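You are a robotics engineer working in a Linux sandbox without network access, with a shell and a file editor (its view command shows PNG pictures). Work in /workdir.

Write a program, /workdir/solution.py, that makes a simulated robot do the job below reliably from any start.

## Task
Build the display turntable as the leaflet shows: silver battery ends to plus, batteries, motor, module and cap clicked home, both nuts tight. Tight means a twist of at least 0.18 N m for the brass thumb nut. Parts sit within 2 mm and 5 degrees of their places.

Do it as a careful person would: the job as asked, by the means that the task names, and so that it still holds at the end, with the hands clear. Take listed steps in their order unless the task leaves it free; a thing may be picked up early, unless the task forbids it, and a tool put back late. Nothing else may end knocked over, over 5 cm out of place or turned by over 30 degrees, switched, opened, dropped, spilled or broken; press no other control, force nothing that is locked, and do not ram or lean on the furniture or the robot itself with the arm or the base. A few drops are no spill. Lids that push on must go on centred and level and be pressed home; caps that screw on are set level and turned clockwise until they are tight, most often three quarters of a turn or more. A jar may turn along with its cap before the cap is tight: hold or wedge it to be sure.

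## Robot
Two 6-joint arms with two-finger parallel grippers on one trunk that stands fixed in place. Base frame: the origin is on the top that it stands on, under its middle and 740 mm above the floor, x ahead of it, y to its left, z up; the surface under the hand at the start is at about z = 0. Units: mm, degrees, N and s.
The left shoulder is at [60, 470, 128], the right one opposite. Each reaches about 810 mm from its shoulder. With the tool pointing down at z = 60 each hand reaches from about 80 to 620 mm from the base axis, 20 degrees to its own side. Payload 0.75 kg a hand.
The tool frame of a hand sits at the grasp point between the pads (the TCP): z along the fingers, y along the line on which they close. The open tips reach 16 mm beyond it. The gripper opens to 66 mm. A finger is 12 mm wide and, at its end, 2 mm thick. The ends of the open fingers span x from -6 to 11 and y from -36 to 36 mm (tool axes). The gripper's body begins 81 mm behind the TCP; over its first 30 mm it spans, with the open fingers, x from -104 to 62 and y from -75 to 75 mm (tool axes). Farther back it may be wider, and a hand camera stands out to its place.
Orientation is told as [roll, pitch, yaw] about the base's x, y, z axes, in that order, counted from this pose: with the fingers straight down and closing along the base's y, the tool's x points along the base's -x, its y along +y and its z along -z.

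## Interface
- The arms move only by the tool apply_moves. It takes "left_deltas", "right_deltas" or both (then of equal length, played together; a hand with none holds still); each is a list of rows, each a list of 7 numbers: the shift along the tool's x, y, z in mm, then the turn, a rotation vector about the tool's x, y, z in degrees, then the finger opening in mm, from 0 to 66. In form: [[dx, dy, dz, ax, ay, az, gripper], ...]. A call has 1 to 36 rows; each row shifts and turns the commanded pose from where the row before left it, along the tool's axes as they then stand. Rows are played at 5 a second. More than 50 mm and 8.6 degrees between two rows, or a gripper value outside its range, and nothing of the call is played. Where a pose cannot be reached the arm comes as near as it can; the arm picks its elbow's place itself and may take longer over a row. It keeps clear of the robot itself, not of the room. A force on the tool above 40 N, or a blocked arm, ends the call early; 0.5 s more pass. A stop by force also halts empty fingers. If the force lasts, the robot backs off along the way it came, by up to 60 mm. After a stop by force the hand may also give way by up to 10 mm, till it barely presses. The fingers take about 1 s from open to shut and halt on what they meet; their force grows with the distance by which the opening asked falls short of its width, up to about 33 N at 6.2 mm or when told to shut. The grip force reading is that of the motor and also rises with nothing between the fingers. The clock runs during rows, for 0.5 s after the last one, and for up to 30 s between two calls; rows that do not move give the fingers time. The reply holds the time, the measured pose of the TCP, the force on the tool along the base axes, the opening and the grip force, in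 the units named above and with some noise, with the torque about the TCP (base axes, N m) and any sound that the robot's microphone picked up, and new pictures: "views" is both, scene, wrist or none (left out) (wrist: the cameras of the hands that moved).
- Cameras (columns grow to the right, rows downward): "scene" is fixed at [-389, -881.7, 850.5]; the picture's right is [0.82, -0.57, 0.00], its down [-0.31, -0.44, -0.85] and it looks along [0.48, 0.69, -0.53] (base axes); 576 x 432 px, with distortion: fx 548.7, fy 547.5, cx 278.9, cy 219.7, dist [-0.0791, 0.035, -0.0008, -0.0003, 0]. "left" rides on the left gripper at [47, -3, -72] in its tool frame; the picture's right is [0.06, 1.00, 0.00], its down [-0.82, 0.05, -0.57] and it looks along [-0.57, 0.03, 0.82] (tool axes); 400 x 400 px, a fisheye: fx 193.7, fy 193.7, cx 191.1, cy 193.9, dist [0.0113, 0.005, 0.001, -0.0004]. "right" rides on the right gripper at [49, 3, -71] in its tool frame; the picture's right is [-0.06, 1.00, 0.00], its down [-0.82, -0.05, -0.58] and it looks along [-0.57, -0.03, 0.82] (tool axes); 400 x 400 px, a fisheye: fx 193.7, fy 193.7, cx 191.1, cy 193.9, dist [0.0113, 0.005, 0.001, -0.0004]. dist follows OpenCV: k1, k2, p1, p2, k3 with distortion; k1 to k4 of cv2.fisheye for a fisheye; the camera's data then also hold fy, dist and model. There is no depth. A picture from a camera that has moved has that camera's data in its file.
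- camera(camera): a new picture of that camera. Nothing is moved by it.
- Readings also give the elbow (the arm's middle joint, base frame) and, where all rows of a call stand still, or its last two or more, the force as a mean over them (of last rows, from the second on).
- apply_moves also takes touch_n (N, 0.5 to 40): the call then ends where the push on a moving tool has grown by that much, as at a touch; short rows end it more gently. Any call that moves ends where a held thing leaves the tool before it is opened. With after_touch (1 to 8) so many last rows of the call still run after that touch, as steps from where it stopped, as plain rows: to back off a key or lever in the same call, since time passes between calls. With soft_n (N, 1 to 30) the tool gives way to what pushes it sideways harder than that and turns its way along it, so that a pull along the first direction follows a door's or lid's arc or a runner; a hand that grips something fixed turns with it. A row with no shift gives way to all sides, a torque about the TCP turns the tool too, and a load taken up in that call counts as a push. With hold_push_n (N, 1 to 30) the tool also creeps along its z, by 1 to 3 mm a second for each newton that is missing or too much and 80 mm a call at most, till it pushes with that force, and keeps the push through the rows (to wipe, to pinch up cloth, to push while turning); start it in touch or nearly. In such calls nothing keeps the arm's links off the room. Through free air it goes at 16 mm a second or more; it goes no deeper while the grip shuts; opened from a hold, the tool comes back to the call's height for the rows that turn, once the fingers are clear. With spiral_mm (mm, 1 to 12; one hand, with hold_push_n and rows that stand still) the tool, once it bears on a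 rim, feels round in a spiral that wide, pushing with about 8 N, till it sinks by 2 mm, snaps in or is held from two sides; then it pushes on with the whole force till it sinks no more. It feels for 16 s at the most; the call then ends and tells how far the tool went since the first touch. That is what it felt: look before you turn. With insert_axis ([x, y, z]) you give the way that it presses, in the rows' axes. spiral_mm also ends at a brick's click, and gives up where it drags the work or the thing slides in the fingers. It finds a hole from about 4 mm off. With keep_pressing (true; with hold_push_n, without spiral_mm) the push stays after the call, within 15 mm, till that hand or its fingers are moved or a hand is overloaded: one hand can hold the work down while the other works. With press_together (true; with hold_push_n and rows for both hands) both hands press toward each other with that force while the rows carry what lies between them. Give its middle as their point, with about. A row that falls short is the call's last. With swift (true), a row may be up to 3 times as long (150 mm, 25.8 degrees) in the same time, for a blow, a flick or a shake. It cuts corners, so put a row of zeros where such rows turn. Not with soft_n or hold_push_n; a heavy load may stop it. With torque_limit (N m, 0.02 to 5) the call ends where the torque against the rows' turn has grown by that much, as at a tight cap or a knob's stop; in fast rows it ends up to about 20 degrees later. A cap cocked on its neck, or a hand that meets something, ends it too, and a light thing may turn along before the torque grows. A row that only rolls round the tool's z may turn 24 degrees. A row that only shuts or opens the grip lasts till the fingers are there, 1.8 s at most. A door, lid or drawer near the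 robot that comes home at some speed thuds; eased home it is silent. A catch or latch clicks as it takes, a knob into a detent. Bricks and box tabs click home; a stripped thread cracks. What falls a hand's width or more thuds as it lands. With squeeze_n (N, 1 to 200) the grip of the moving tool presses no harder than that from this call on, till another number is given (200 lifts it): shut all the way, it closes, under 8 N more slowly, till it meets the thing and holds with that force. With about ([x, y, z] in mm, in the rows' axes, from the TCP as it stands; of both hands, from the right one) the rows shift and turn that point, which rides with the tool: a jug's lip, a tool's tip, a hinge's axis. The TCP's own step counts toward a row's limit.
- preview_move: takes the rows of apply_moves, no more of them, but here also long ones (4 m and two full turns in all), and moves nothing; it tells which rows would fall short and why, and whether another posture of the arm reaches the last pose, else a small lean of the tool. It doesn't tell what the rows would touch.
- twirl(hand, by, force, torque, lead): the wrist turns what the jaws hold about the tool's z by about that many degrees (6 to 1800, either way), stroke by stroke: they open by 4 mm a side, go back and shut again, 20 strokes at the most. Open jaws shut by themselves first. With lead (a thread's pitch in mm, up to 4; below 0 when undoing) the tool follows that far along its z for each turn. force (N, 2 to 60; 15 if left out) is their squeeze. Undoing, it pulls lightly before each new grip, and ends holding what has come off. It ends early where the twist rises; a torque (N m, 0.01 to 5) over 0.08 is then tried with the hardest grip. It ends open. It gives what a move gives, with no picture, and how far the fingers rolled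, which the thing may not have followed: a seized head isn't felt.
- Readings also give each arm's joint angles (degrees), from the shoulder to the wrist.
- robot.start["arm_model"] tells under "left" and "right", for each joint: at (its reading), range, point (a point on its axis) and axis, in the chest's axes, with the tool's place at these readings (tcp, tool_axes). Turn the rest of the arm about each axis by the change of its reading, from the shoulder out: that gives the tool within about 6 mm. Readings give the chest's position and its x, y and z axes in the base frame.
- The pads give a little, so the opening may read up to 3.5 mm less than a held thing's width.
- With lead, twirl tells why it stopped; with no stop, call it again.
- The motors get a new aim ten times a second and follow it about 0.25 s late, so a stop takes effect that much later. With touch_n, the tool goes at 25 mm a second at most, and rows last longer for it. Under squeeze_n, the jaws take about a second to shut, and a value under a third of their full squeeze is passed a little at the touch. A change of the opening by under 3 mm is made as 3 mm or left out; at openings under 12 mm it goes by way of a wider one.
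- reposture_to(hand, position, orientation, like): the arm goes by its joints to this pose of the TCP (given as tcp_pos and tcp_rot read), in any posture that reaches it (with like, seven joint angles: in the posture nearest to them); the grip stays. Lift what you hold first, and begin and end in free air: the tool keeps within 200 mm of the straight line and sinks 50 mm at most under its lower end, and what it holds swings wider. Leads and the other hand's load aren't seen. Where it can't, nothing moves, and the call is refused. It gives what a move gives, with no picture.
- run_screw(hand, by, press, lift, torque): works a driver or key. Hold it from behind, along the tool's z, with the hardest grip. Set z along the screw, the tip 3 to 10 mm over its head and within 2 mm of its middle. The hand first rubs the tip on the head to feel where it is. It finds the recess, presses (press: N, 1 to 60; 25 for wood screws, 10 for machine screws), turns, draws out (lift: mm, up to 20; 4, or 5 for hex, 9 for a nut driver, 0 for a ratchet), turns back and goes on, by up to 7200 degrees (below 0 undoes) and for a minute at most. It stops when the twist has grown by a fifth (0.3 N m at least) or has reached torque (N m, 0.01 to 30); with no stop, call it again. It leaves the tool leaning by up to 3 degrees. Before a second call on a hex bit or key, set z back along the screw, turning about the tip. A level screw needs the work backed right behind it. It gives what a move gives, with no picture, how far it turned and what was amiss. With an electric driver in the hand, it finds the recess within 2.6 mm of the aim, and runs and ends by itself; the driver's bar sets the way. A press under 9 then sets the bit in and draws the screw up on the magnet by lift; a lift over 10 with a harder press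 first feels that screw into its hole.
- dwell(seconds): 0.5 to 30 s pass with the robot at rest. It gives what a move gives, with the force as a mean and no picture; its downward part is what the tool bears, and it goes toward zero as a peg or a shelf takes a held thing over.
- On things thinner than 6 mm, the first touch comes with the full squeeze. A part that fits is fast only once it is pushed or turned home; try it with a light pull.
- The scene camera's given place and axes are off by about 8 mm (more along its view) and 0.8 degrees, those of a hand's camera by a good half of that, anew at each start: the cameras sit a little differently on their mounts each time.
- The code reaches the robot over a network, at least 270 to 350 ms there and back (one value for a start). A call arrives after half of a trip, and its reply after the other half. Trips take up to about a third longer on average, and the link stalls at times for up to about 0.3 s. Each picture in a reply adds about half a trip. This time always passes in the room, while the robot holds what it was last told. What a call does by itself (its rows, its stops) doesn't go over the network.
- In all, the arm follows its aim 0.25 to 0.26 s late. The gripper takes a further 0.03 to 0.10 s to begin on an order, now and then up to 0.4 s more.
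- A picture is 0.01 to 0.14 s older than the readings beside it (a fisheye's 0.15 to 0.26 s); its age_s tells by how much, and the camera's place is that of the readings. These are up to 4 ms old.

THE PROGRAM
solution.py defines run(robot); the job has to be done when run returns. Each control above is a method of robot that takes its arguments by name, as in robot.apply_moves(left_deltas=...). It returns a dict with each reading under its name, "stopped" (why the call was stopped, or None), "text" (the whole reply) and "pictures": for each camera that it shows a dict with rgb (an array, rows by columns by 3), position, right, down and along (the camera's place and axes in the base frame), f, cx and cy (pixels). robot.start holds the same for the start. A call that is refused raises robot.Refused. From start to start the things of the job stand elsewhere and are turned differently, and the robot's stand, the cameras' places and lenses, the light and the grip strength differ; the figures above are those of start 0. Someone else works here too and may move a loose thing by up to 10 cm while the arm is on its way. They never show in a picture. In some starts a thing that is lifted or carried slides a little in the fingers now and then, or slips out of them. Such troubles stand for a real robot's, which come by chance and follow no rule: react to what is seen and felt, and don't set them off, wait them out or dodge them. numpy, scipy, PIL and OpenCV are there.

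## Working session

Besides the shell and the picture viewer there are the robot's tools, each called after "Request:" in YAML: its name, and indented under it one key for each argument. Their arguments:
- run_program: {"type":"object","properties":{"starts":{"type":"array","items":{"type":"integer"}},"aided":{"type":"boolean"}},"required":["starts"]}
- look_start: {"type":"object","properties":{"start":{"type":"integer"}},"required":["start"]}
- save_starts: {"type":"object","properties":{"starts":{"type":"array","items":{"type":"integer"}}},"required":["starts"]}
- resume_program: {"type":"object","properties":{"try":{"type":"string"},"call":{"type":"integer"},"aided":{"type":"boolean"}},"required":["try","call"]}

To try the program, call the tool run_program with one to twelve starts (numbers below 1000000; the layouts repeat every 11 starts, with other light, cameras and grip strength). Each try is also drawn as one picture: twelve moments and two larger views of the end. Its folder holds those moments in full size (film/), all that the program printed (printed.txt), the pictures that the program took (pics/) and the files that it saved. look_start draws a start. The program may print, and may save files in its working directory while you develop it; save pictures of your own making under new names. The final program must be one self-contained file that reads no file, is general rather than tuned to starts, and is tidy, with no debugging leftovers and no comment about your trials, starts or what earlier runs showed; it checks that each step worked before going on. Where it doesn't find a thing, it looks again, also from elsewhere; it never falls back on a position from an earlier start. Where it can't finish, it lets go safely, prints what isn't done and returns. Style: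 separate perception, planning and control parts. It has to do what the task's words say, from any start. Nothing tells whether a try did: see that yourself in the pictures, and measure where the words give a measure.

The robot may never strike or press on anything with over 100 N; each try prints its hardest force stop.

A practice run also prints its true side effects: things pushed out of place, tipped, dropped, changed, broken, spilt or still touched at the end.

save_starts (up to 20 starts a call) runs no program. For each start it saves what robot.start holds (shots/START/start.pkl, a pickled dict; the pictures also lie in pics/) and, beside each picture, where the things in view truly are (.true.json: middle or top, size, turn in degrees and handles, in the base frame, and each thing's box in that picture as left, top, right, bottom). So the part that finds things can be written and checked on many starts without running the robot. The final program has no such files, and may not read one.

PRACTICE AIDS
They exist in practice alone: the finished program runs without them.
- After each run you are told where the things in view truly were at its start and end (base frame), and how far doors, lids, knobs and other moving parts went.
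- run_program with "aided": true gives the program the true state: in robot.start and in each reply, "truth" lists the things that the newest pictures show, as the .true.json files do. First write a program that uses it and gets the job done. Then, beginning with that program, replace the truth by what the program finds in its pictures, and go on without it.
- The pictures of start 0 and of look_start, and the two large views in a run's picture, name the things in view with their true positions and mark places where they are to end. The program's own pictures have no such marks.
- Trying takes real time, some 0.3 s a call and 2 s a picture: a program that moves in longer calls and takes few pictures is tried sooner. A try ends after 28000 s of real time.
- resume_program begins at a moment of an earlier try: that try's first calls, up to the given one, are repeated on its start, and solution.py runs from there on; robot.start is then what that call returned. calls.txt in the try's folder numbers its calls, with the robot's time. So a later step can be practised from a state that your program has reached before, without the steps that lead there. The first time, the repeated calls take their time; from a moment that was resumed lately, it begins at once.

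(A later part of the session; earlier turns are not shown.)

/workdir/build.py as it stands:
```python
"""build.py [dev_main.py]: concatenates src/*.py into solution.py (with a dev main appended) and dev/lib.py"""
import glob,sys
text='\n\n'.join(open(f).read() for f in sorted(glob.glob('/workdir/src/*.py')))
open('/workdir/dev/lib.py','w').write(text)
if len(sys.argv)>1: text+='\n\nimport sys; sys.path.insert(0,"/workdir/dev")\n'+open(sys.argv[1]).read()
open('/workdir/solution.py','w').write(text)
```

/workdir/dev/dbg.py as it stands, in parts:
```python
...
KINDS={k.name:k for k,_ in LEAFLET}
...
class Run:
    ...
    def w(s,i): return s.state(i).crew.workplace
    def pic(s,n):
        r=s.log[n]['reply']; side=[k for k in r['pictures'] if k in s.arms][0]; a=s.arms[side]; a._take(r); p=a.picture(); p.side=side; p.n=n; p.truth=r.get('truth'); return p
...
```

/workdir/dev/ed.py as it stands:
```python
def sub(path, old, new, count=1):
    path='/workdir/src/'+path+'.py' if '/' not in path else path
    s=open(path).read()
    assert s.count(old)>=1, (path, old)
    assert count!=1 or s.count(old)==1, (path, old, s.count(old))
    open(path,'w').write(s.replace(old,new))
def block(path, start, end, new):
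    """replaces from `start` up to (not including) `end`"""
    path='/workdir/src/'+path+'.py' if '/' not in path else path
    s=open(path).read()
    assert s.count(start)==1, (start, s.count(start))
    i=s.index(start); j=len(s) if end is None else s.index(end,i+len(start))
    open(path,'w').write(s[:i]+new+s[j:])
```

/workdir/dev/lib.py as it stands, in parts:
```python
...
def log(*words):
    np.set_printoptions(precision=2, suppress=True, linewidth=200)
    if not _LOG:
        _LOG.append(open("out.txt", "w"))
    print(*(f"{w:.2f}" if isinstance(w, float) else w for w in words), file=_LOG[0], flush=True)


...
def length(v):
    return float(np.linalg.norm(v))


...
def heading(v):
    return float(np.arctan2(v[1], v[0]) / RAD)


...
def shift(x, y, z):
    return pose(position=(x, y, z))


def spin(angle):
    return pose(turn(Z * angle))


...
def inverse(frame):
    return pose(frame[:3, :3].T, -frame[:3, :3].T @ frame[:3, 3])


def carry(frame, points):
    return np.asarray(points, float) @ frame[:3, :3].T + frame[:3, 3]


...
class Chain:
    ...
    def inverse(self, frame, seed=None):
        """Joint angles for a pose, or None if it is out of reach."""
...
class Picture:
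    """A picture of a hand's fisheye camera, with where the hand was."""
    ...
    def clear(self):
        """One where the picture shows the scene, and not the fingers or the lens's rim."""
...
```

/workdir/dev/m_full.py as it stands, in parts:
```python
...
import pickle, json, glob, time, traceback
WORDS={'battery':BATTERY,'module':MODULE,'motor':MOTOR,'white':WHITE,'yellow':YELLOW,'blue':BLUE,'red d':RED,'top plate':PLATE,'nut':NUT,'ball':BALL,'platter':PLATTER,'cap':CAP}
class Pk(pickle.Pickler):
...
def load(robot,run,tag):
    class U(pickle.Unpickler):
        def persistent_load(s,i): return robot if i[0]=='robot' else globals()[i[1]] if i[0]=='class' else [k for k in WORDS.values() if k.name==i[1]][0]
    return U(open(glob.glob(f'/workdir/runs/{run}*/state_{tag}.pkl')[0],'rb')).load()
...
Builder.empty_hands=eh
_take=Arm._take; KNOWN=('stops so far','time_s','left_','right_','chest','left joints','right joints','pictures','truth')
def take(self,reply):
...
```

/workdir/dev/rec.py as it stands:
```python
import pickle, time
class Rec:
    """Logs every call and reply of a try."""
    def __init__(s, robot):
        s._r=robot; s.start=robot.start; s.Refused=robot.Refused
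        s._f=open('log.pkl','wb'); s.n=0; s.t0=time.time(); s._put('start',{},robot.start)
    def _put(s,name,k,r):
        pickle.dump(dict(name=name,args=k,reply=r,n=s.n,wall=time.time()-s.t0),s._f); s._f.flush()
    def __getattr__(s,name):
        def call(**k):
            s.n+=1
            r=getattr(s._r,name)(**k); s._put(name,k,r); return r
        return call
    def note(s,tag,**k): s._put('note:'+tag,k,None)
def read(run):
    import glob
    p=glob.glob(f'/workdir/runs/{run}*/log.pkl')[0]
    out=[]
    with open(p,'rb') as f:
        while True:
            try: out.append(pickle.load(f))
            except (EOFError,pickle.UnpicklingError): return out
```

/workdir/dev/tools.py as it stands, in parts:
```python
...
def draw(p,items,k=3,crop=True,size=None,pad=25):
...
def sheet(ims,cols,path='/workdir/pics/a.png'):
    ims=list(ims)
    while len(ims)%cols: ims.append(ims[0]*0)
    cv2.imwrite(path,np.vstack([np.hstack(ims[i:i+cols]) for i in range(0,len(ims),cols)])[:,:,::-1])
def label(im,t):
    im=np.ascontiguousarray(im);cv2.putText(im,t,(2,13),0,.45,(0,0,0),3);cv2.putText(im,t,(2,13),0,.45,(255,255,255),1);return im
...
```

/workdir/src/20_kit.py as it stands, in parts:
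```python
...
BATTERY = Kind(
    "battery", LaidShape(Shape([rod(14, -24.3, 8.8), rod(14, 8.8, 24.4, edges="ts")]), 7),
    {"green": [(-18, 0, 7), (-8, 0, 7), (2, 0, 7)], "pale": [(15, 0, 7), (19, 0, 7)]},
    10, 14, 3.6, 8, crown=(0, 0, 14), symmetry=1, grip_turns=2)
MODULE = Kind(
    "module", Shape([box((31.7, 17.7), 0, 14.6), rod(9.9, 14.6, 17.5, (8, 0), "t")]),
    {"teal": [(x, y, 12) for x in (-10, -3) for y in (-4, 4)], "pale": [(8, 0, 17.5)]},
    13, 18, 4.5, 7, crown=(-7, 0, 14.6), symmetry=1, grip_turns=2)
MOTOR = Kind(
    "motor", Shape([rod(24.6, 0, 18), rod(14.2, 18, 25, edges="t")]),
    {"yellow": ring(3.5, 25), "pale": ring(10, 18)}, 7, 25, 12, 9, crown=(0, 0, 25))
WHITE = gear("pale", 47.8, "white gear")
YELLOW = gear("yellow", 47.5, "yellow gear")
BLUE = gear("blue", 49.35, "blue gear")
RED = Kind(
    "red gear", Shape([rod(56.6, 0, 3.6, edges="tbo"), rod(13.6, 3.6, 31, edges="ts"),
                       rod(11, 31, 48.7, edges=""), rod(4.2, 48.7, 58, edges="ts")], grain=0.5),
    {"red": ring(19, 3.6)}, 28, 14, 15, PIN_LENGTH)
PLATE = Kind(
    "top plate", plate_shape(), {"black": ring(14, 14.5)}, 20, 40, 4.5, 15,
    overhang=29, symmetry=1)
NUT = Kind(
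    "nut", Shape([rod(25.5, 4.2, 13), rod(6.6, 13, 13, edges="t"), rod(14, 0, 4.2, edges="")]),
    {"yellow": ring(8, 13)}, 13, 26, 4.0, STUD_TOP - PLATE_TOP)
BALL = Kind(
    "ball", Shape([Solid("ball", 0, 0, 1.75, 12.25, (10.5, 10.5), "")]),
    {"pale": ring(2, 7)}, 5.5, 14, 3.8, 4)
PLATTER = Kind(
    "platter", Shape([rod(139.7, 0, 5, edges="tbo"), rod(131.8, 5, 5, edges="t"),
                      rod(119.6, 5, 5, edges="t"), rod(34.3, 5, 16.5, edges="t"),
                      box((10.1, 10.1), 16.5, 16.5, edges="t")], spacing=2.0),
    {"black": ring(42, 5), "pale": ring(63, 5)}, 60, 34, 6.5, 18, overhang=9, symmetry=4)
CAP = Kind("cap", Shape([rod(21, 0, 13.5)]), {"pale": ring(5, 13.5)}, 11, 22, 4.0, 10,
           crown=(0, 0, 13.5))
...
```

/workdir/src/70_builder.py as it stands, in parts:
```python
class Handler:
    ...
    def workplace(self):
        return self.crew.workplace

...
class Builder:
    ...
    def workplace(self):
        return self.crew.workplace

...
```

```bash
cd /workdir && python3 build.py dev/m_full.py && cd dev && cat > mk_inhand.py <<'EOF'
"""in-hand pictures of full runs -> inhand_<run>.pkl : list of dicts"""
import sys
from dbg import *
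WORDS={'battery':BATTERY,'module':MODULE,'motor':MOTOR,'white':WHITE,'yellow':YELLOW,'blue':BLUE,'red d':RED,'top plate':PLATE,'nut':NUT,'ball':BALL,'platter':PLATTER,'cap':CAP}
for run in sys.argv[1:]:
    R=Run(run); out=[]; w=R.b.crew.workplace; C0=None
    for e in R.notes:
        if e['name']!='note:inhand': continue
        a=e['args']; n=e['n']; p=R.pic(n); k=KINDS[a['kind']]
        TT=p.truth or []
        C=[t for t in TT if 'chassis' in t['name']]
        if C0 is None:
            C0=[t for x in R.log.values() for t in (x['reply'].get('truth') or []) if 'chassis' in t['name']][0]
        toW=w.chassis@inverse(shift(*C0['centre'][:2],0)@spin(C0['yaw']+90))
        T=[t for t in TT if any(wd in t['name'] and v is k for wd,v in WORDS.items()) and length(np.subtract(t['centre'],p.hand[:3,3]))<50]
        tr=carry(inverse(p.hand)@toW,T[0]['centre']) if T else None
        out.append(dict(run=run,n=n,kind=k.name,side=a['side'],grasp=a['grasp'],held=a['held'],truth=tr,tilt=T[0]['tilt'] if T else None,shot=R.log[n]['reply']['pictures'][a['side']],joints=p.joints,width=p.fingers.opening,hand=p.hand,camera=p.camera,mat=p.calibration.mat_tone))
    pickle.dump(out,open(f'inhand_{run}.pkl','wb')); print(run,len(out))
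EOF
python3 mk_inhand.py 035_start13 035_start16 035_start18 035_start19 035_start20 035_start21
cat > ih.py <<'EOF'
from dbg import *
lib.log=lambda *a: None
class Cal:
    def __init__(s,d): s.d=d; s.mount=inverse(d['hand'])@d['camera']; s.mat_tone=d['mat']
    def hand(s,j): return s.d['hand']
def inhand(kinds=None,pat='*'):
    for f in sorted(glob.glob(f'/workdir/dev/inhand_{pat}.pkl')):
        for d in pickle.load(open(f,'rb')):
            if kinds is None or d['kind'] in kinds:
                d['k']=KINDS[d['kind']]; d['p']=Picture(d['shot'],d['joints'],d['width'],Cal(d)); yield d
EOF
python3 - <<'EOF'
from ih import *
for d in inhand(['ball'],'035_start19'):
    k=d['k']; m=(0,0,k.height/2 if k is not BALL else 7)
    print(d['n'],d['side'],'grasp',carry(d['grasp'],m),'held',carry(d['held'],m),'truth',d['truth'],round(d['width'],1),d['hand'][:3,3].round())
EOF
```

```text
035_start13 13Traceback (most recent call last):
  File "/workdir/dev/mk_inhand.py", line 13, in <module>
    C0=[t for x in R.log.values() for t in (x['reply'].get('truth') or []) if 'chassis' in t['name']][0]
       ~~~~~~~~~~~~~~~~~~~~~~~~~~~~~~~~~~~~~~~~~~~~~~~~~~~~~~~~~~~~~~~~~~~~~~~~~~~~~~~~~~~~~~~~~~~~~~^^^
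IndexError: list index out of range
```

```bash
cd /workdir/dev && python3 - <<'EOF'
from dbg import *
R=Run('035_start16')
print(len(R.log),len(R.notes))
print(set(t['name'] for x in R.log.values() for t in (x['reply'].get('truth') or [])))
R=Run('035_start19',0,100)
print([t for x in R.log.values() for t in (x['reply'].get('truth') or []) if 'chassis' in t['name']][:1])
EOF
```

```text
311 14
{'silver centre cap', 'steel ball', 'green battery', 'round motor', 'blue gear', 'red drive gear', 'brass thumb nut', 'white gear', 'black platter', 'yellow gear', 'speed module', 'clear top plate'}
[]
```

```bash
cd /workdir/dev && python3 - <<'EOF'
from dbg import *
for s in (13,16,18,19,20,21):
    R=Run('035_start%d'%s,0,400)
    c=[(n,t['centre'],t['yaw']) for n,x in R.log.items() for t in (x['reply'].get('truth') or []) if 'chassis' in t['name']]
    print(s,len(c),c[:2],R.b.crew.workplace.chassis[:3,3],heading(R.b.crew.workplace.chassis[:3,0]))
EOF
ls ../runs/035_start19; grep -h ERR ../runs/035_start19/out.txt | head -3
```

```text
13 193 [(0, [363.0, 10.0, 47.0], -90.0), (1, [363.0, 10.0, 47.0], -90.0)] [357.07   7.65   0.  ] -0.27811735166480017
16 0 [] [359.12   2.62   0.  ] -0.9148269959426109
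18 184 [(16, [363.0, 110.0, 47.0], -90.0), (17, [363.0, 110.0, 47.0], -90.0)] [357.54 107.13   0.  ] -0.7490379332973586
19 0 [] [356.54 110.48   0.  ] 0.362616559764193
20 153 [(38, [363.0, 110.0, 47.0], -90.0), (39, [363.0, 110.0, 47.0], -90.0)] [379.48 122.05   0.  ] 1.538644225530295
21 0 [] [310.38 -41.31   0.  ] -0.2990344529737957
calls.txt
film
film.png
log.pkl
out.txt
pics
printed.txt
solution.py
state_0.pkl
state_1.pkl
state_10.pkl
state_11.pkl
state_12.pkl
state_13.pkl
state_14.pkl
state_15.pkl
state_2.pkl
state_3.pkl
state_4.pkl
state_5.pkl
state_6.pkl
state_7.pkl
state_8.pkl
state_9.pkl
```

```bash
cd /workdir/dev && python3 - <<'EOF'
from ed import *
sub('/workdir/dev/mk_inhand.py',"""        if C0 is None:
            C0=[t for x in R.log.values() for t in (x['reply'].get('truth') or []) if 'chassis' in t['name']][0]
""","""        C0=dict(centre=CENTRES[int(run.split('start')[1])%11],yaw=-90)
""")
sub('/workdir/dev/mk_inhand.py',"for run in sys","CENTRES={0:(313,110),1:(363,110),7:(363,110),8:(363,110),9:(363,110),2:(363,10),5:(363,10),3:(313,-40),6:(313,-40),10:(313,-40),4:(313,60)}\nfor run in sys")
EOF
python3 mk_inhand.py 035_start13 035_start16 035_start18 035_start19 035_start20 035_start21
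python3 - <<'EOF'
from ih import *
for d in inhand(['ball'],'035_start19'):
    k=d['k']; m=(0,0,k.height/2 if k is not BALL else 7)
    print(d['n'],d['side'],'grasp',carry(d['grasp'],m).round(1),'held',carry(d['held'],m).round(1),'truth',None if d['truth'] is None else d['truth'].round(1),round(d['width'],1),d['hand'][:3,3].round())
EOF
```

```text
035_start13 13
035_start16 14
035_start18 110
035_start19 155
035_start20 154
035_start21 12
1116 left grasp [ 2.1 -0.  14.1] held [ 2.   0.2 14.1] truth [ 0.8 -0.5 15.2] 12.2 [228. 425.  32.]
1117 left grasp [ 2.   0.2 14.1] held [ 1.8  0.4 14. ] truth [ 0.8 -0.8 15.4] 12.2 [228. 426.  62.]
1118 left grasp [ 2.   0.2 14.1] held [ 2.1  0.3 14.1] truth [ 0.7 -0.4 14. ] 12.2 [405. 109. 127.]
1122 left grasp [ 2.   0.2 14.1] held [ 7.9  0.1 14.3] truth [ 0.9 -0.4 13.9] 12.2 [406. 108. 106.]
1124 left grasp [ 7.9  0.1 14.3] held [15.7  0.7 15. ] truth [-0.3  0.4 14. ] 12.2 [414. 112. 122.]
1125 left grasp [15.7  0.7 15. ] held [20.7 -0.7 16.9] truth [ 0.2 -0.4 14. ] 12.2 [401.  97. 118.]
1126 left grasp [20.7 -0.7 16.9] held [25.   0.7 19.6] truth [ 0.6  0.3 14.9] 12.2 [426. 121. 123.]
1130 left grasp [25.   0.7 19.6] held [29.4  0.3 11.9] truth [-0.1  0.1 13.9] 12.2 [431. 126. 109.]
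1132 left grasp [29.4  0.3 11.9] held [34.  -0.2 15.9] truth [ 0.2 -0.  14.5] 12.2 [416.  85. 120.]
1133 left grasp [34.  -0.2 15.9] held [36.  -2.4 16. ] truth [ 0.6 -0.1 14.5] 12.2 [394.  81. 120.]
1134 left grasp [36.  -2.4 16. ] held [37.9  0.3 17.2] truth [ 0.5 -0.1 14.8] 12.2 [439. 126. 122.]
1138 left grasp [37.9  0.3 17.2] held [40.2  0.6  8.3] truth [ 0.2  0.  13.8] 12.2 [441. 130. 107.]
1140 left grasp [40.2  0.6  8.3] held [44.6 -0.6  9.5] truth [ 0.2  0.7 14.8] 12.2 [436.  86. 116.]
1141 left grasp [44.6 -0.6  9.5] held [46.3 -2.9  9.7] truth [-0.  -0.4 13.9] 12.2 [400.  70. 117.]
1142 left grasp [46.3 -2.9  9.7] held [48.1 -0.5 12.9] truth [-0.2  0.5 14.8] 12.2 [450. 120. 122.]
1147 left grasp [48.1 -0.5 12.9] held [47.5 -0.5  5.6] truth [-0.4  0.1 14.4] 12.2 [452. 124. 106.]
1149 left grasp [47.5 -0.5  5.6] held [52.9 -2.4  5.6] truth [ 0.1  0.3 14.7] 12.2 [444.  79. 116.]
1150 left grasp [52.9 -2.4  5.6] held [53.9 -1.6  5.7] truth [ 0.4 -0.2 14.1] 12.2 [458. 110. 120.]
1155 left grasp [52.9 -2.4  5.6] held [54.8 -2.  -0.7] truth [-0.2  0.1 13.8] 12.2 [460. 112. 106.]
1157 left grasp [54.8 -2.  -0.7] held [58.6 -3.1  0.3] truth [-0.  -0.3 14.7] 12.2 [447.  75. 114.]
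1158 left grasp [58.6 -3.1  0.3] held [61.2 -4.1  6.3] truth [ 0.2  0.2 13.7] 12.2 [449.  73. 124.]
1159 left grasp [61.2 -4.1  6.3] held [59.4 -3.2 11.7] truth [ 0.2 -0.3 13.8] 12.2 [458. 140. 126.]
1165 left grasp [59.4 -3.2 11.7] held [56.3 -2.   5.1] truth [ 0.   0.5 14.2] 12.2 [458. 139. 105.]
1167 left grasp [56.3 -2.   5.1] held [56.3 -3.8  5.2] truth [ 0.3 -0.2 14.5] 12.2 [396.  58. 117.]
1171 left grasp [56.3 -2.   5.1] held [55.2 -3.1 -1.6] truth [ 0.6  0.1 13.8] 12.2 [393.  59. 106.]
1173 left grasp [55.2 -3.1 -1.6] held [58.7 -1.5  1. ] truth [-0.8  0.2 14.2] 12.2 [444.  72. 116.]
1174 left grasp [58.7 -1.5  1. ] held [59.6 -1.7  8.8] truth [ 0.5  0.5 14.6] 12.2 [446.  72. 124.]
1175 left grasp [59.6 -1.7  8.8] held [56.4 -3.4  9. ] truth [ 0.3  0.5 14.2] 12.2 [382.  61. 116.]
1180 left grasp [56.4 -3.4  9. ] held [55.3 -3.4  2.2] truth [ 0.2 -0.  13.6] 12.2 [380.  63. 106.]
1182 left grasp [55.3 -3.4  2.2] held [55.4 -4.1  2.2] truth [-0.2  0.8 14.7] 12.2 [150. -93.  54.]
1210 left grasp [ 2.3 -0.  13.8] held [ 2.3 -0.1 13.8] truth [ 0.8  0.5 12.7] 12.2 [105. 141.  19.]
1211 left grasp [ 2.3 -0.1 13.8] held [ 2.6 -0.3 13.9] truth [ 0.4 -0.  12.8] 12.2 [106. 141.  49.]
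1212 left grasp [ 2.3 -0.1 13.8] held [ 1.7 -0.1 13.6] truth [ 1.4  0.4 12.4] 12.2 [412. 111. 129.]
1217 left grasp [ 2.3 -0.1 13.8] held [11.  -0.2 12.9] truth [ 0.7 -0.3 12.1] 12.2 [411. 113. 106.]
1219 left grasp [11.  -0.2 12.9] held [16.8  1.  15.9] truth [ 0.6 -0.2 11.5] 12.2 [417. 112. 121.]
1220 left grasp [16.8  1.  15.9] held [21.9 -1.1 18. ] truth [ 1.1 -0.3 12.7] 12.2 [401.  94. 121.]
1221 left grasp [21.9 -1.1 18. ] held [25.   1.  20.9] truth [ 1.5  0.  12.4] 12.2 [428. 122. 126.]
1225 left grasp [25.   1.  20.9] held [29.2  0.4 10.7] truth [ 0.7  0.1 11.9] 12.2 [432. 126. 107.]
1227 left grasp [29.2  0.4 10.7] held [35.3 -1.4 12.2] truth [ 1.5  0.3 11.7] 12.2 [418.  84. 115.]
1228 left grasp [35.3 -1.4 12.2] held [38.7  0.7 12.5] truth [ 0.7 -0.3 12.3] 12.2 [439. 126. 115.]
1229 left grasp [38.7  0.7 12.5] held [40.4 -2.4 15.8] truth [ 0.7 -0.3 12.6] 12.2 [393.  77. 123.]
1235 left grasp [40.4 -2.4 15.8] held [41.  -3.7  8.3] truth [ 1.   0.  12.5] 12.2 [390.  74. 105.]
1237 left grasp [41.  -3.7  8.3] held [43.7 -0.8  9.4] truth [ 1.  -0.1 12.4] 12.2 [446. 119. 114.]
1238 left grasp [43.7 -0.8  9.4] held [44.6 -1.5  9.7] truth [ 0.5 -0.1 12.4] 12.2 [446. 123. 117.]
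1242 left grasp [43.7 -0.8  9.4] held [45.5 -1.3  2.3] truth [ 0.5 -0.3 12.1] 12.2 [448. 123. 104.]
1244 left grasp [45.5 -1.3  2.3] held [51.1 -1.2  4.4] truth [ 0.9 -0.2 12. ] 12.2 [448.  90. 113.]
1245 left grasp [51.1 -1.2  4.4] held [51.7 -0.2  4.7] truth [ 1.4  0.4 12.3] 12.2 [454. 123. 121.]
1251 left grasp [51.1 -1.2  4.4] held [53.7 -0.5 -1.4] truth [ 0.9  0.3 11.6] 12.2 [458. 126. 103.]
1253 left grasp [53.7 -0.5 -1.4] held [57.2 -1.5  0.2] truth [ 1.1  0.4 11.9] 12.2 [455.  86. 112.]
1254 left grasp [57.2 -1.5  0.2] held [58.9  0.9  7. ] truth [ 0.4  0.3 11.9] 12.2 [463. 109. 120.]
1255 left grasp [58.9  0.9  7. ] held [57.   1.7 13.6] truth [ 1.6  0.4 12.5] 12.2 [458. 138. 122.]
1261 left grasp [57.   1.7 13.6] held [56.4  2.4 14. ] truth [ 1.4 -0.1 12.4] 12.2 [457. 139. 104.]
1288 left grasp [ 1.  -0.  11.8] held [ 2.  -0.  12.2] truth [ 0.6  0.7 10.6] 12.2 [147. -96.  18.]
1289 left grasp [ 2.  -0.  12.2] held [ 2.2  0.1 12.2] truth [ 0.2  0.9 10.8] 12.2 [147. -95.  46.]
1290 left grasp [ 2.  -0.  12.2] held [ 1.6  0.1 12. ] truth [ 0.6  0.  11.2] 12.2 [331. 151. 125.]
1295 left grasp [ 2.  -0.  12.2] held [ 9.5 -0.1 18.3] truth [ 0.8 -0.3 11.2] 12.2 [330. 156. 104.]
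1297 left grasp [ 9.5 -0.1 18.3] held [10.2 -0.2 18.5] truth [ 0.5 -0.1 11. ] 12.2 [335. 151. 129.]
1303 left grasp [ 9.5 -0.1 18.3] held [18.5  0.  20. ] truth [ 0.7  0.4 10.3] 12.2 [336. 150. 110.]
1305 left grasp [18.5  0.  20. ] held [18.3 -0.  20. ] truth [ 0.4 -0.7 10.5] 12.2 [342. 144. 130.]
1311 left grasp [18.5  0.  20. ] held [17.6 -0.1 19.8] truth [ 0.3  0.2 10.4] 12.2 [342. 145. 116.]
1338 left grasp [ 1.8 -0.  13.5] held [ 1.6 -0.1 13.4] truth [ 3.5 -0.4 12.5] 12.2 [200. 240.  20.]
1339 left grasp [ 1.6 -0.1 13.4] held [ 1.2 -0.2 13.1] truth [ 3.1  0.4 12.5] 12.2 [199. 240.  51.]
1340 left grasp [ 1.6 -0.1 13.4] held [ 3.2 -0.7 14.4] truth [ 3.3 -0.4 12.1] 12.2 [329.  68. 124.]
1341 left grasp [ 3.2 -0.7 14.4] held [ 3.2 -0.7 14.4] truth [ 3.4  0.5 12.2] 12.2 [330.  66. 127.]
1346 left grasp [ 3.2 -0.7 14.4] held [ 2.9 -0.9 14.3] truth [ 3.3  0.5 12.3] 12.2 [331.  68. 107.]
1356 left grasp [ 3.2 -0.7 14.4] held [ 3.  -1.  14.4] truth [ 3.2 -0.3 12.1] 12.2 [332.  66. 106.]
```

```bash
cd /workdir/dev && cat > t70.py <<'EOF'
from ih import *
MID={'battery':7,'module':8.75,'motor':12.5,'ball':7}
last=None;grp=[]
def flush():
    if not grp: return
    k=grp[0]['k']; m=(0,0,MID.get(k.name,k.height/2))
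    T=np.array([d['truth'] for d in grp if d['truth'] is not None]); H=np.array([carry(d['held'],m) for d in grp])
    if len(T): print(grp[0]['run'][-2:],grp[0]['n'],k.name[:8].ljust(8),len(grp),'g0',carry(grp[0]['grasp'],m).round(1),'h0',H[0].round(1),'hptp',np.ptp(H,axis=0).round(1),'T',np.median(T,0).round(1),'Tptp',np.ptp(T,axis=0).round(1),'tilt',[d['tilt'] for d in grp][:7])
    grp.clear()
for d in inhand():
    if grp and (d['run']!=grp[-1]['run'] or d['kind']!=grp[-1]['kind'] or d['n']-grp[-1]['n']>22): flush()
    d.pop('shot');d.pop('p');grp.append(d)
flush()
EOF
python3 t70.py | cut -c1-200
```

```text
13 90 battery  4 g0 [ 0.9 -0.  13.2] h0 [ 0.5 -0.1 12.9] hptp [0.1 0.2 0.1] T [-0.1 -0.5 10.9] Tptp [0.6 1.5 0.6] tilt [29, 29, 30, 29]
13 179 battery  5 g0 [ 0.7 -0.  14. ] h0 [ 0.  -0.1 13.8] hptp [0.4 0.2 0.2] T [ 0.   0.6 11.8] Tptp [0.8 1.3 0.6] tilt [1, 1, 2, 2, 1]
13 228 module   4 g0 [ 2.4  0.  12.2] h0 [ 1.9 -0.2 11.9] hptp [0.1 0.1 0.2] T [ 2.2 -0.2  9.8] Tptp [1.7 1.3 0.5] tilt [28, 28, 2, 1]
16 61 battery  7 g0 [ 1.1 -0.  13.3] h0 [ 0.1  0.1 12.7] hptp [0.3 0.3 0.3] T [-0.1  0.4 10.8] Tptp [0.7 0.9 0.8] tilt [45, 45, 45, 46, 46, 45, 45]
16 222 battery  3 g0 [ 0.9 -0.  14.7] h0 [ 0.7  0.1 14. ] hptp [0.2 0.1 0.3] T [ 1.9 -0.8 13.6] Tptp [1.1 0.9 1.3] tilt [0, 1, 2]
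16 250 battery  4 g0 [ 1.8 -0.  14.4] h0 [ 2.4  0.1 14.5] hptp [0.  0.3 0.1] T [ 3.1  0.2 13.5] Tptp [0.7 0.8 1.4] tilt [1, 1, 2, 1]
18 58 battery  4 g0 [ 1.4 -0.  13.7] h0 [ 0.3 -0.1 13. ] hptp [0.2 0.1 0.3] T [-1.   0.5 10.5] Tptp [2.6 0.9 0.7] tilt [1, 2, 1, 1]
18 96 battery  4 g0 [ 0.9  0.  13.4] h0 [ 0.9  0.1 13. ] hptp [0.1 0.3 0.3] T [ 0.2 -0.8 10.9] Tptp [3.  1.1 0.7] tilt [21, 21, 20, 21]
18 135 module   12 g0 [ 0.7 -0.  11.3] h0 [ 0.3 -0.1 10.8] hptp [0.6 0.3 0.9] T [ 0.4  0.5 11. ] Tptp [1.3 1.5 2.5] tilt [0, 0, 1, 0, 0, 0, 0]
18 239 motor    4 g0 [ 1.4  0.  15.1] h0 [ 1.2 -0.  15.1] hptp [0.1 0.2 0. ] T [-0.4  0.4 14.4] Tptp [3.1 1.  0.4] tilt [0, 0, 3, 2]
18 280 white ge 16 g0 [ 2.7 -0.  15.9] h0 [ 2.1  0.5 15.1] hptp [3.8 0.7 1.7] T [ 4.3 -0.4 13.7] Tptp [2.  3.7 1.4] tilt [20, 20, 5, 5, 4, 3, 3]
18 398 yellow g 10 g0 [ 2.3  0.  15.6] h0 [ 1.3 -0.  15.3] hptp [1.9 0.6 1.2] T [ 2.2 -0.4 14.1] Tptp [1.1 2.7 1.7] tilt [0, 0, 1, 1, 1, 1, 1]
18 495 blue gea 3 g0 [ 0.9  0.  13.4] h0 [ 0.6  0.1 13.2] hptp [0.2 0.1 0.3] T [ 0.1 -1.6 12.1] Tptp [2.8 0.4 1.2] tilt [0, 0, 2]
18 526 blue gea 5 g0 [ 2.3 -0.  14.4] h0 [ 2.9 -0.  14.1] hptp [0.5 0.2 0.2] T [ 3.  -0.1 12.6] Tptp [2.3 1.  2.3] tilt [0, 0, 1, 1, 1]
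18 578 red gear 3 g0 [ 1.5 -0.   1.3] h0 [1.  0.2 1.3] hptp [0.2 0.3 0.1] T [-1.4 -1.   0.6] Tptp [3.4 0.9 2.9] tilt [0, 0, 0]
18 608 red gear 4 g0 [1.  0.  1.7] h0 [ 0.5 -0.3  1.8] hptp [1.4 0.1 0.9] T [ 1.  -0.1 -0.3] Tptp [1.2 0.7 2. ] tilt [0, 0, 0, 2]
18 650 top plat 4 g0 [ 1.3 -0.  12.9] h0 [ 0.9 -0.2 12.2] hptp [0.2 0.1 0.2] T [-0.5  1.1 11.9] Tptp [2.2 2.8 1.2] tilt [0, 0, 1, 0]
18 704 nut      12 g0 [ 1.4 -0.  12.5] h0 [ 0.4 -0.1 12.2] hptp [0.2 0.1 0.2] T [ 0.8  0.4 10.8] Tptp [1.8 1.1 2.1] tilt [0, 0, 1, 1, 1, 1, 1]
18 877 nut      4 g0 [ 1.1 -0.  13.6] h0 [ 0.3 -0.1 13.2] hptp [0.2 0.  0.1] T [ 0.6  0.8 11.5] Tptp [1.9 2.5 0.6] tilt [0, 0, 1, 1]
18 1038 ball     4 g0 [ 3.3 -0.  13.5] h0 [ 3.4 -0.1 13.4] hptp [1.5 0.1 0.5] T [ 1.7  0.8 11.8] Tptp [0.7 1.5 0.2] tilt [6, 6, 6, 6]
18 1071 ball     8 g0 [ 0.5 -0.  12.5] h0 [-0.2  0.1 12.2] hptp [4.7 1.  5.8] T [ 1.6 -0.  11.6] Tptp [1.7 0.9 2.1] tilt [2, 2, 2, 2, 2, 2, 2]
18 1141 ball     4 g0 [ 1.6 -0.  13.9] h0 [ 1.1  0.  13.7] hptp [0.7 0.1 0.3] T [ 3.   0.1 11.8] Tptp [1.  1.1 1.3] tilt [5, 4, 4, 4]
18 1187 ball     6 g0 [ 0.6 -0.  12.9] h0 [ 0.3 -0.  12.7] hptp [0.6 0.2 0.3] T [ 2.6  0.  12. ] Tptp [0.6 1.9 1.4] tilt [4, 4, 4, 4, 4, 4]
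18 1239 platter  3 g0 [ 1.3  0.  14.3] h0 [ 0.9  0.1 13.4] hptp [0.  0.1 0.1] T [-0.5 -0.3 11.2] Tptp [3.4 1.9 3.1] tilt [0, 0, 1]
19 74 battery  5 g0 [ 0.8  0.  13.4] h0 [ 0.7  0.1 13.1] hptp [0.2 0.1 0.2] T [ 0.3 -0.2 11.2] Tptp [0.6 0.7 0.8] tilt [1, 1, 2, 1, 1]
19 205 battery  3 g0 [ 2.1 -0.  12.6] h0 [ 1.4  0.1 11.8] hptp [0.1 0.1 0.1] T [ 2.4 -0.4 11. ] Tptp [1.2 0.3 0.6] tilt [60, 60, 60]
19 232 battery  4 g0 [ 1.2  0.  14.2] h0 [ 0.9  0.  14. ] hptp [0.1 0.4 0.1] T [ 1.4 -0.2 13.5] Tptp [0.9 0.8 1.2] tilt [52, 52, 52, 52]
19 278 module   4 g0 [ 2.4  0.  11.4] h0 [ 1.4 -0.  10.9] hptp [0.2 0.1 0.2] T [ 1.  -0.2  9.9] Tptp [0.8 1.  0.9] tilt [0, 0, 1, 1]
19 316 motor    4 g0 [ 0.7  0.  14.3] h0 [ 0.6 -0.  14.4] hptp [0.1 0.2 0.3] T [-0.6 -0.3 15.1] Tptp [0.7 1.  0.3] tilt [0, 0, 4, 2]
19 356 white ge 23 g0 [ 1.9  0.  16.7] h0 [ 1.1 -0.5 16.5] hptp [2.7 0.3 3. ] T [ 2.2 -0.1 15.2] Tptp [1.5 2.1 1.2] tilt [0, 0, 1, 3, 0, 1, 4]
19 551 yellow g 5 g0 [-0.6  0.  14.4] h0 [-1.7  0.4 13.9] hptp [0.5 0.7 0.4] T [-1.6 -0.1 12.8] Tptp [0.4 0.7 0.8] tilt [18, 18, 1, 0, 0]
19 614 blue gea 3 g0 [ 1.  -0.  13.1] h0 [ 1.2 -0.1 13. ] hptp [0.3 0.1 0.2] T [ 2.3 -0.  12.7] Tptp [0.8 0.2 0.4] tilt [0, 0, 2]
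19 646 blue gea 4 g0 [ 1.7  0.  14. ] h0 [ 1.9  0.1 13.9] hptp [0.5 0.  0.2] T [ 1.5  0.4 12.7] Tptp [0.4 0.5 1.2] tilt [0, 0, 2, 2]
19 689 red gear 3 g0 [ 0.3 -0.   1.7] h0 [-0.2  0.1  1.6] hptp [0.1 0.1 0.1] T [0.9 0.1 1. ] Tptp [1.8 0.5 0.6] tilt [0, 0, 2]
19 721 red gear 6 g0 [ 1.3 -0.   1.7] h0 [0.6 0.4 1.4] hptp [0.7 0.3 0.3] T [ 2.8  0.1 -1.6] Tptp [1.1 0.7 0.7] tilt [0, 0, 1, 1, 1, 1]
19 775 top plat 4 g0 [ 1.7  0.  13.5] h0 [ 1.4  0.1 13. ] hptp [0.1 0.  0.1] T [ 1.3  0.2 13.5] Tptp [0.3 1.1 0.6] tilt [0, 0, 1, 0]
19 826 nut      4 g0 [ 1.4 -0.  13.4] h0 [ 0.5  0.1 12.8] hptp [0.2 0.  0.2] T [ 1.3 -0.4 11.3] Tptp [0.9 0.6 0.4] tilt [0, 0, 1, 1]
19 935 nut      4 g0 [ 1.7 -0.  13.4] h0 [ 1.4  0.1 13.3] hptp [0.1 0.1 0.1] T [ 1.7 -0.1 12.3] Tptp [0.6 1.  1. ] tilt [0, 0, 2, 1]
19 1116 ball     30 g0 [ 2.1 -0.  14.1] h0 [ 2.   0.2 14.1] hptp [59.4  4.8 21.2] T [ 0.2  0.1 14.2] Tptp [1.8 1.7 1.8] tilt [3, 3, 2, 3, 3, 4, 4]
19 1210 ball     22 g0 [ 2.3 -0.  13.8] h0 [ 2.3 -0.1 13.8] hptp [57.2  6.1 22.3] T [ 0.9 -0.  12.3] Tptp [1.2 0.9 1.3] tilt [87, 87, 86, 87, 87, 88, 86]
19 1288 ball     8 g0 [ 1.  -0.  11.8] h0 [ 2.  -0.  12.2] hptp [16.9  0.3  8. ] T [ 0.5  0.1 10.7] Tptp [0.7 1.6 0.9] tilt [16, 16, 16, 16, 16, 16, 22]
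19 1338 ball     6 g0 [ 1.8 -0.  13.5] h0 [ 1.6 -0.1 13.4] hptp [2.  0.8 1.3] T [ 3.3  0.  12.2] Tptp [0.4 0.9 0.4] tilt [6, 6, 6, 6, 6, 6]
19 1385 platter  4 g0 [ 2.5 -0.  15. ] h0 [ 3.4  0.1 15. ] hptp [0.1 0.  0.1] T [ 3.  -0.3 14.7] Tptp [0.7 0.8 0.8] tilt [0, 1, 0, 0]
19 1430 cap      3 g0 [ 1.3  0.  12.6] h0 [ 0.9 -0.2 12.3] hptp [0.1 0.  0.1] T [ 0.9  0.7 11.7] Tptp [1.3 0.9 0.2] tilt [0, 0, 3]
19 1461 cap      6 g0 [ 0.5 -0.  12.2] h0 [ 0.3  0.1 12.1] hptp [6.4 0.3 6.2] T [1.4 0.1 9.7] Tptp [1.  0.9 0.8] tilt [0, 0, 2, 24, 24, 24]
20 58 battery  4 g0 [ 1.5  0.  13.8] h0 [ 1.5 -0.1 13.7] hptp [0.2 0.1 0.2] T [ 0.8  0.4 11.7] Tptp [0.2 1.5 0.7] tilt [1, 2, 2, 1]
20 97 battery  4 g0 [ 0.3  0.  14.2] h0 [-0.  -0.2 13.7] hptp [0.7 0.5 0.7] T [ 0.7  0.3 12.7] Tptp [ 5.1 39.2 17. ] tilt [5, 5, 2, 0]
20 153 module   3 g0 [-1.1  0.  13.5] h0 [-0.8 -0.1 13.5] hptp [0.2 0.1 0.2] T [-0.4  0.9 12.5] Tptp [1.5 1.4 0.3] tilt [28, 29, 1]
20 184 module   4 g0 [ 1.2  0.  11.3] h0 [ 1.  -0.1 10.9] hptp [0.1 0.1 0.1] T [1.  0.3 9.7] Tptp [1.1 0.5 0.9] tilt [0, 0, 2, 1]
20 230 motor    4 g0 [ 0.7  0.  15.2] h0 [ 0.7 -0.1 15.1] hptp [0.1 0.1 0.2] T [ 0.2  0.2 14.2] Tptp [0.7 1.2 1. ] tilt [0, 0, 3, 2]
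20 271 white ge 6 g0 [ 2.3 -0.  16.2] h0 [ 1.7  0.1 16.2] hptp [1.  0.4 0.3] T [ 2.8  0.3 14.4] Tptp [2.  1.5 1.5] tilt [0, 0, 1, 0, 0, 0]
20 337 yellow g 4 g0 [ 2.5  0.  12.4] h0 [ 1.9 -0.  12.5] hptp [0.7 0.2 0.2] T [ 2.  -0.2 12.7] Tptp [0.8 0.8 0.5] tilt [0, 0, 1, 0]
20 376 blue gea 6 g0 [ 2.5 -0.  15.4] h0 [ 2.7  0.3 15.2] hptp [0.4 0.4 0.2] T [ 2.5 -0.  14.3] Tptp [0.9 0.9 0.9] tilt [0, 0, 0, 1, 1, 1]
20 432 red gear 3 g0 [ 1.8 -0.   2.6] h0 [1.6 0.3 2.2] hptp [0.8 0.5 0.4] T [2.9 2.  1.2] Tptp [1.  2.1 2.5] tilt [20, 20, 2]
20 465 red gear 4 g0 [0.1 0.  2.1] h0 [-0.5  0.4  1.6] hptp [1.1 0.4 1.2] T [1.3 0.2 1.9] Tptp [1.5 0.7 4.5] tilt [0, 0, 1, 0]
20 505 top plat 4 g0 [ 1.  -0.  13.1] h0 [ 0.6 -0.1 12.5] hptp [0.  0.  0.2] T [-0.4 -0.3 11.9] Tptp [1.3 1.4 2.3] tilt [0, 0, 0, 0]
20 557 nut      4 g0 [ 0.3 -0.  13.6] h0 [-1.1 -0.  12.9] hptp [0.2 0.1 0.1] T [-0.5 -0.3 11.3] Tptp [1.2 1.2 1. ] tilt [0, 0, 1, 1]
20 664 nut      4 g0 [ 3.3 -0.  14.9] h0 [ 2.9 -0.  14.8] hptp [0.1 0.  0.1] T [ 3.7 -0.6 13. ] Tptp [0.9 0.4 1.4] tilt [49, 49, 1, 1]
20 789 ball     6 g0 [ 1.5  0.  12.6] h0 [ 2.  -0.1 12.8] hptp [3.8 0.7 7.9] T [ 0.4  0.1 11.3] Tptp [0.6 1.2 0.7] tilt [1, 1, 2, 0, 1, 1]
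20 834 ball     21 g0 [ 2.5  0.  12.8] h0 [ 2.4  0.2 12.8] hptp [47.3  3.9 17.2] T [ 1.1 -0.4 13.9] Tptp [33.5  2.5 18. ] tilt [1, 1, 1, 31, 29, 28, 12]
20 945 ball     19 g0 [ 1.9  0.  12.3] h0 [ 3.1 -0.2 17.1] hptp [45.7  3.  15.2] T [ 3.2 -0.3 13.1] Tptp [33.7  3.9 28.9] tilt [13, 13, 32, 32, 32, 32, 18]
20 1037 ball     19 g0 [ 1.2 -0.  12.8] h0 [ 0.2 -0.1 12.4] hptp [50.9  3.1 17.9] T [-1.1 -0.2 12. ] Tptp [36.4  4.4 29.9] tilt [36, 35, 32, 32, 37, 40, 40]
20 1129 ball     10 g0 [ 1.2  0.  12.1] h0 [ 2.   0.  12.4] hptp [19.8  1.   5.5] T [ 4.2  0.4 26.4] Tptp [18.3  2.4 27.9] tilt [61, 61, 40, 37, 62, 40, 40]
20 1197 ball     21 g0 [ 1.6  0.  13.6] h0 [ 1.4  0.  13.5] hptp [65.   4.7 53.4] T [-0.8 -0.1 13.4] Tptp [1.4 1.6 1.8] tilt [25, 25, 25, 24, 25, 24, 25]
20 1290 ball     4 g0 [ 1.3  0.  12.2] h0 [ 1.5 -0.2 12.3] hptp [2.4 0.1 4. ] T [ 3.2 -0.1 12.5] Tptp [1.3 1.  0.9] tilt [68, 68, 68, 67]
21 60 battery  4 g0 [ 1.8 -0.  12.9] h0 [ 1.6  0.2 12.8] hptp [0.2 0.3 0.1] T [ 1.   0.6 11.2] Tptp [0.6 0.9 0.6] tilt [2, 2, 1, 2]
21 99 battery  4 g0 [ 1.2 -0.  13.8] h0 [ 0.4  0.  13.4] hptp [0.4 0.2 0.3] T [-0.4 -0.4 12.2] Tptp [1.1 1.7 0.8] tilt [0, 0, 1, 1]
21 136 module   4 g0 [ 1.7 -0.  12. ] h0 [ 1.1 -0.1 11.5] hptp [0.2 0.2 0.1] T [ 2.  -0.3 10.7] Tptp [2.2 1.4 0.7] tilt [25, 25, 2, 0]
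```

```bash
cd /workdir/dev && python3 - <<'EOF'
from ih import *
ims=[]
for pat,kind,ns in (('035_start18','white gear',8),('035_start19','white gear',8),('035_start19','cap',8)):
    L=list(inhand([kind],pat))
    if kind=='cap': L=L[1:]
    for d in L[:ns]:
        p=d['p'];k=d['k']
        im=draw(p,[(k.shape,p.hand@d['held'])],k=3,crop=False)[330:900,290:860]
        ims.append(label(cv2.resize(im,(380,380),interpolation=cv2.INTER_AREA),f"{pat[-2:]} {d['n']} {d['held'][:3,3].round(1)}"))
sheet(ims,4)
EOF
```

```text
(no output)
```

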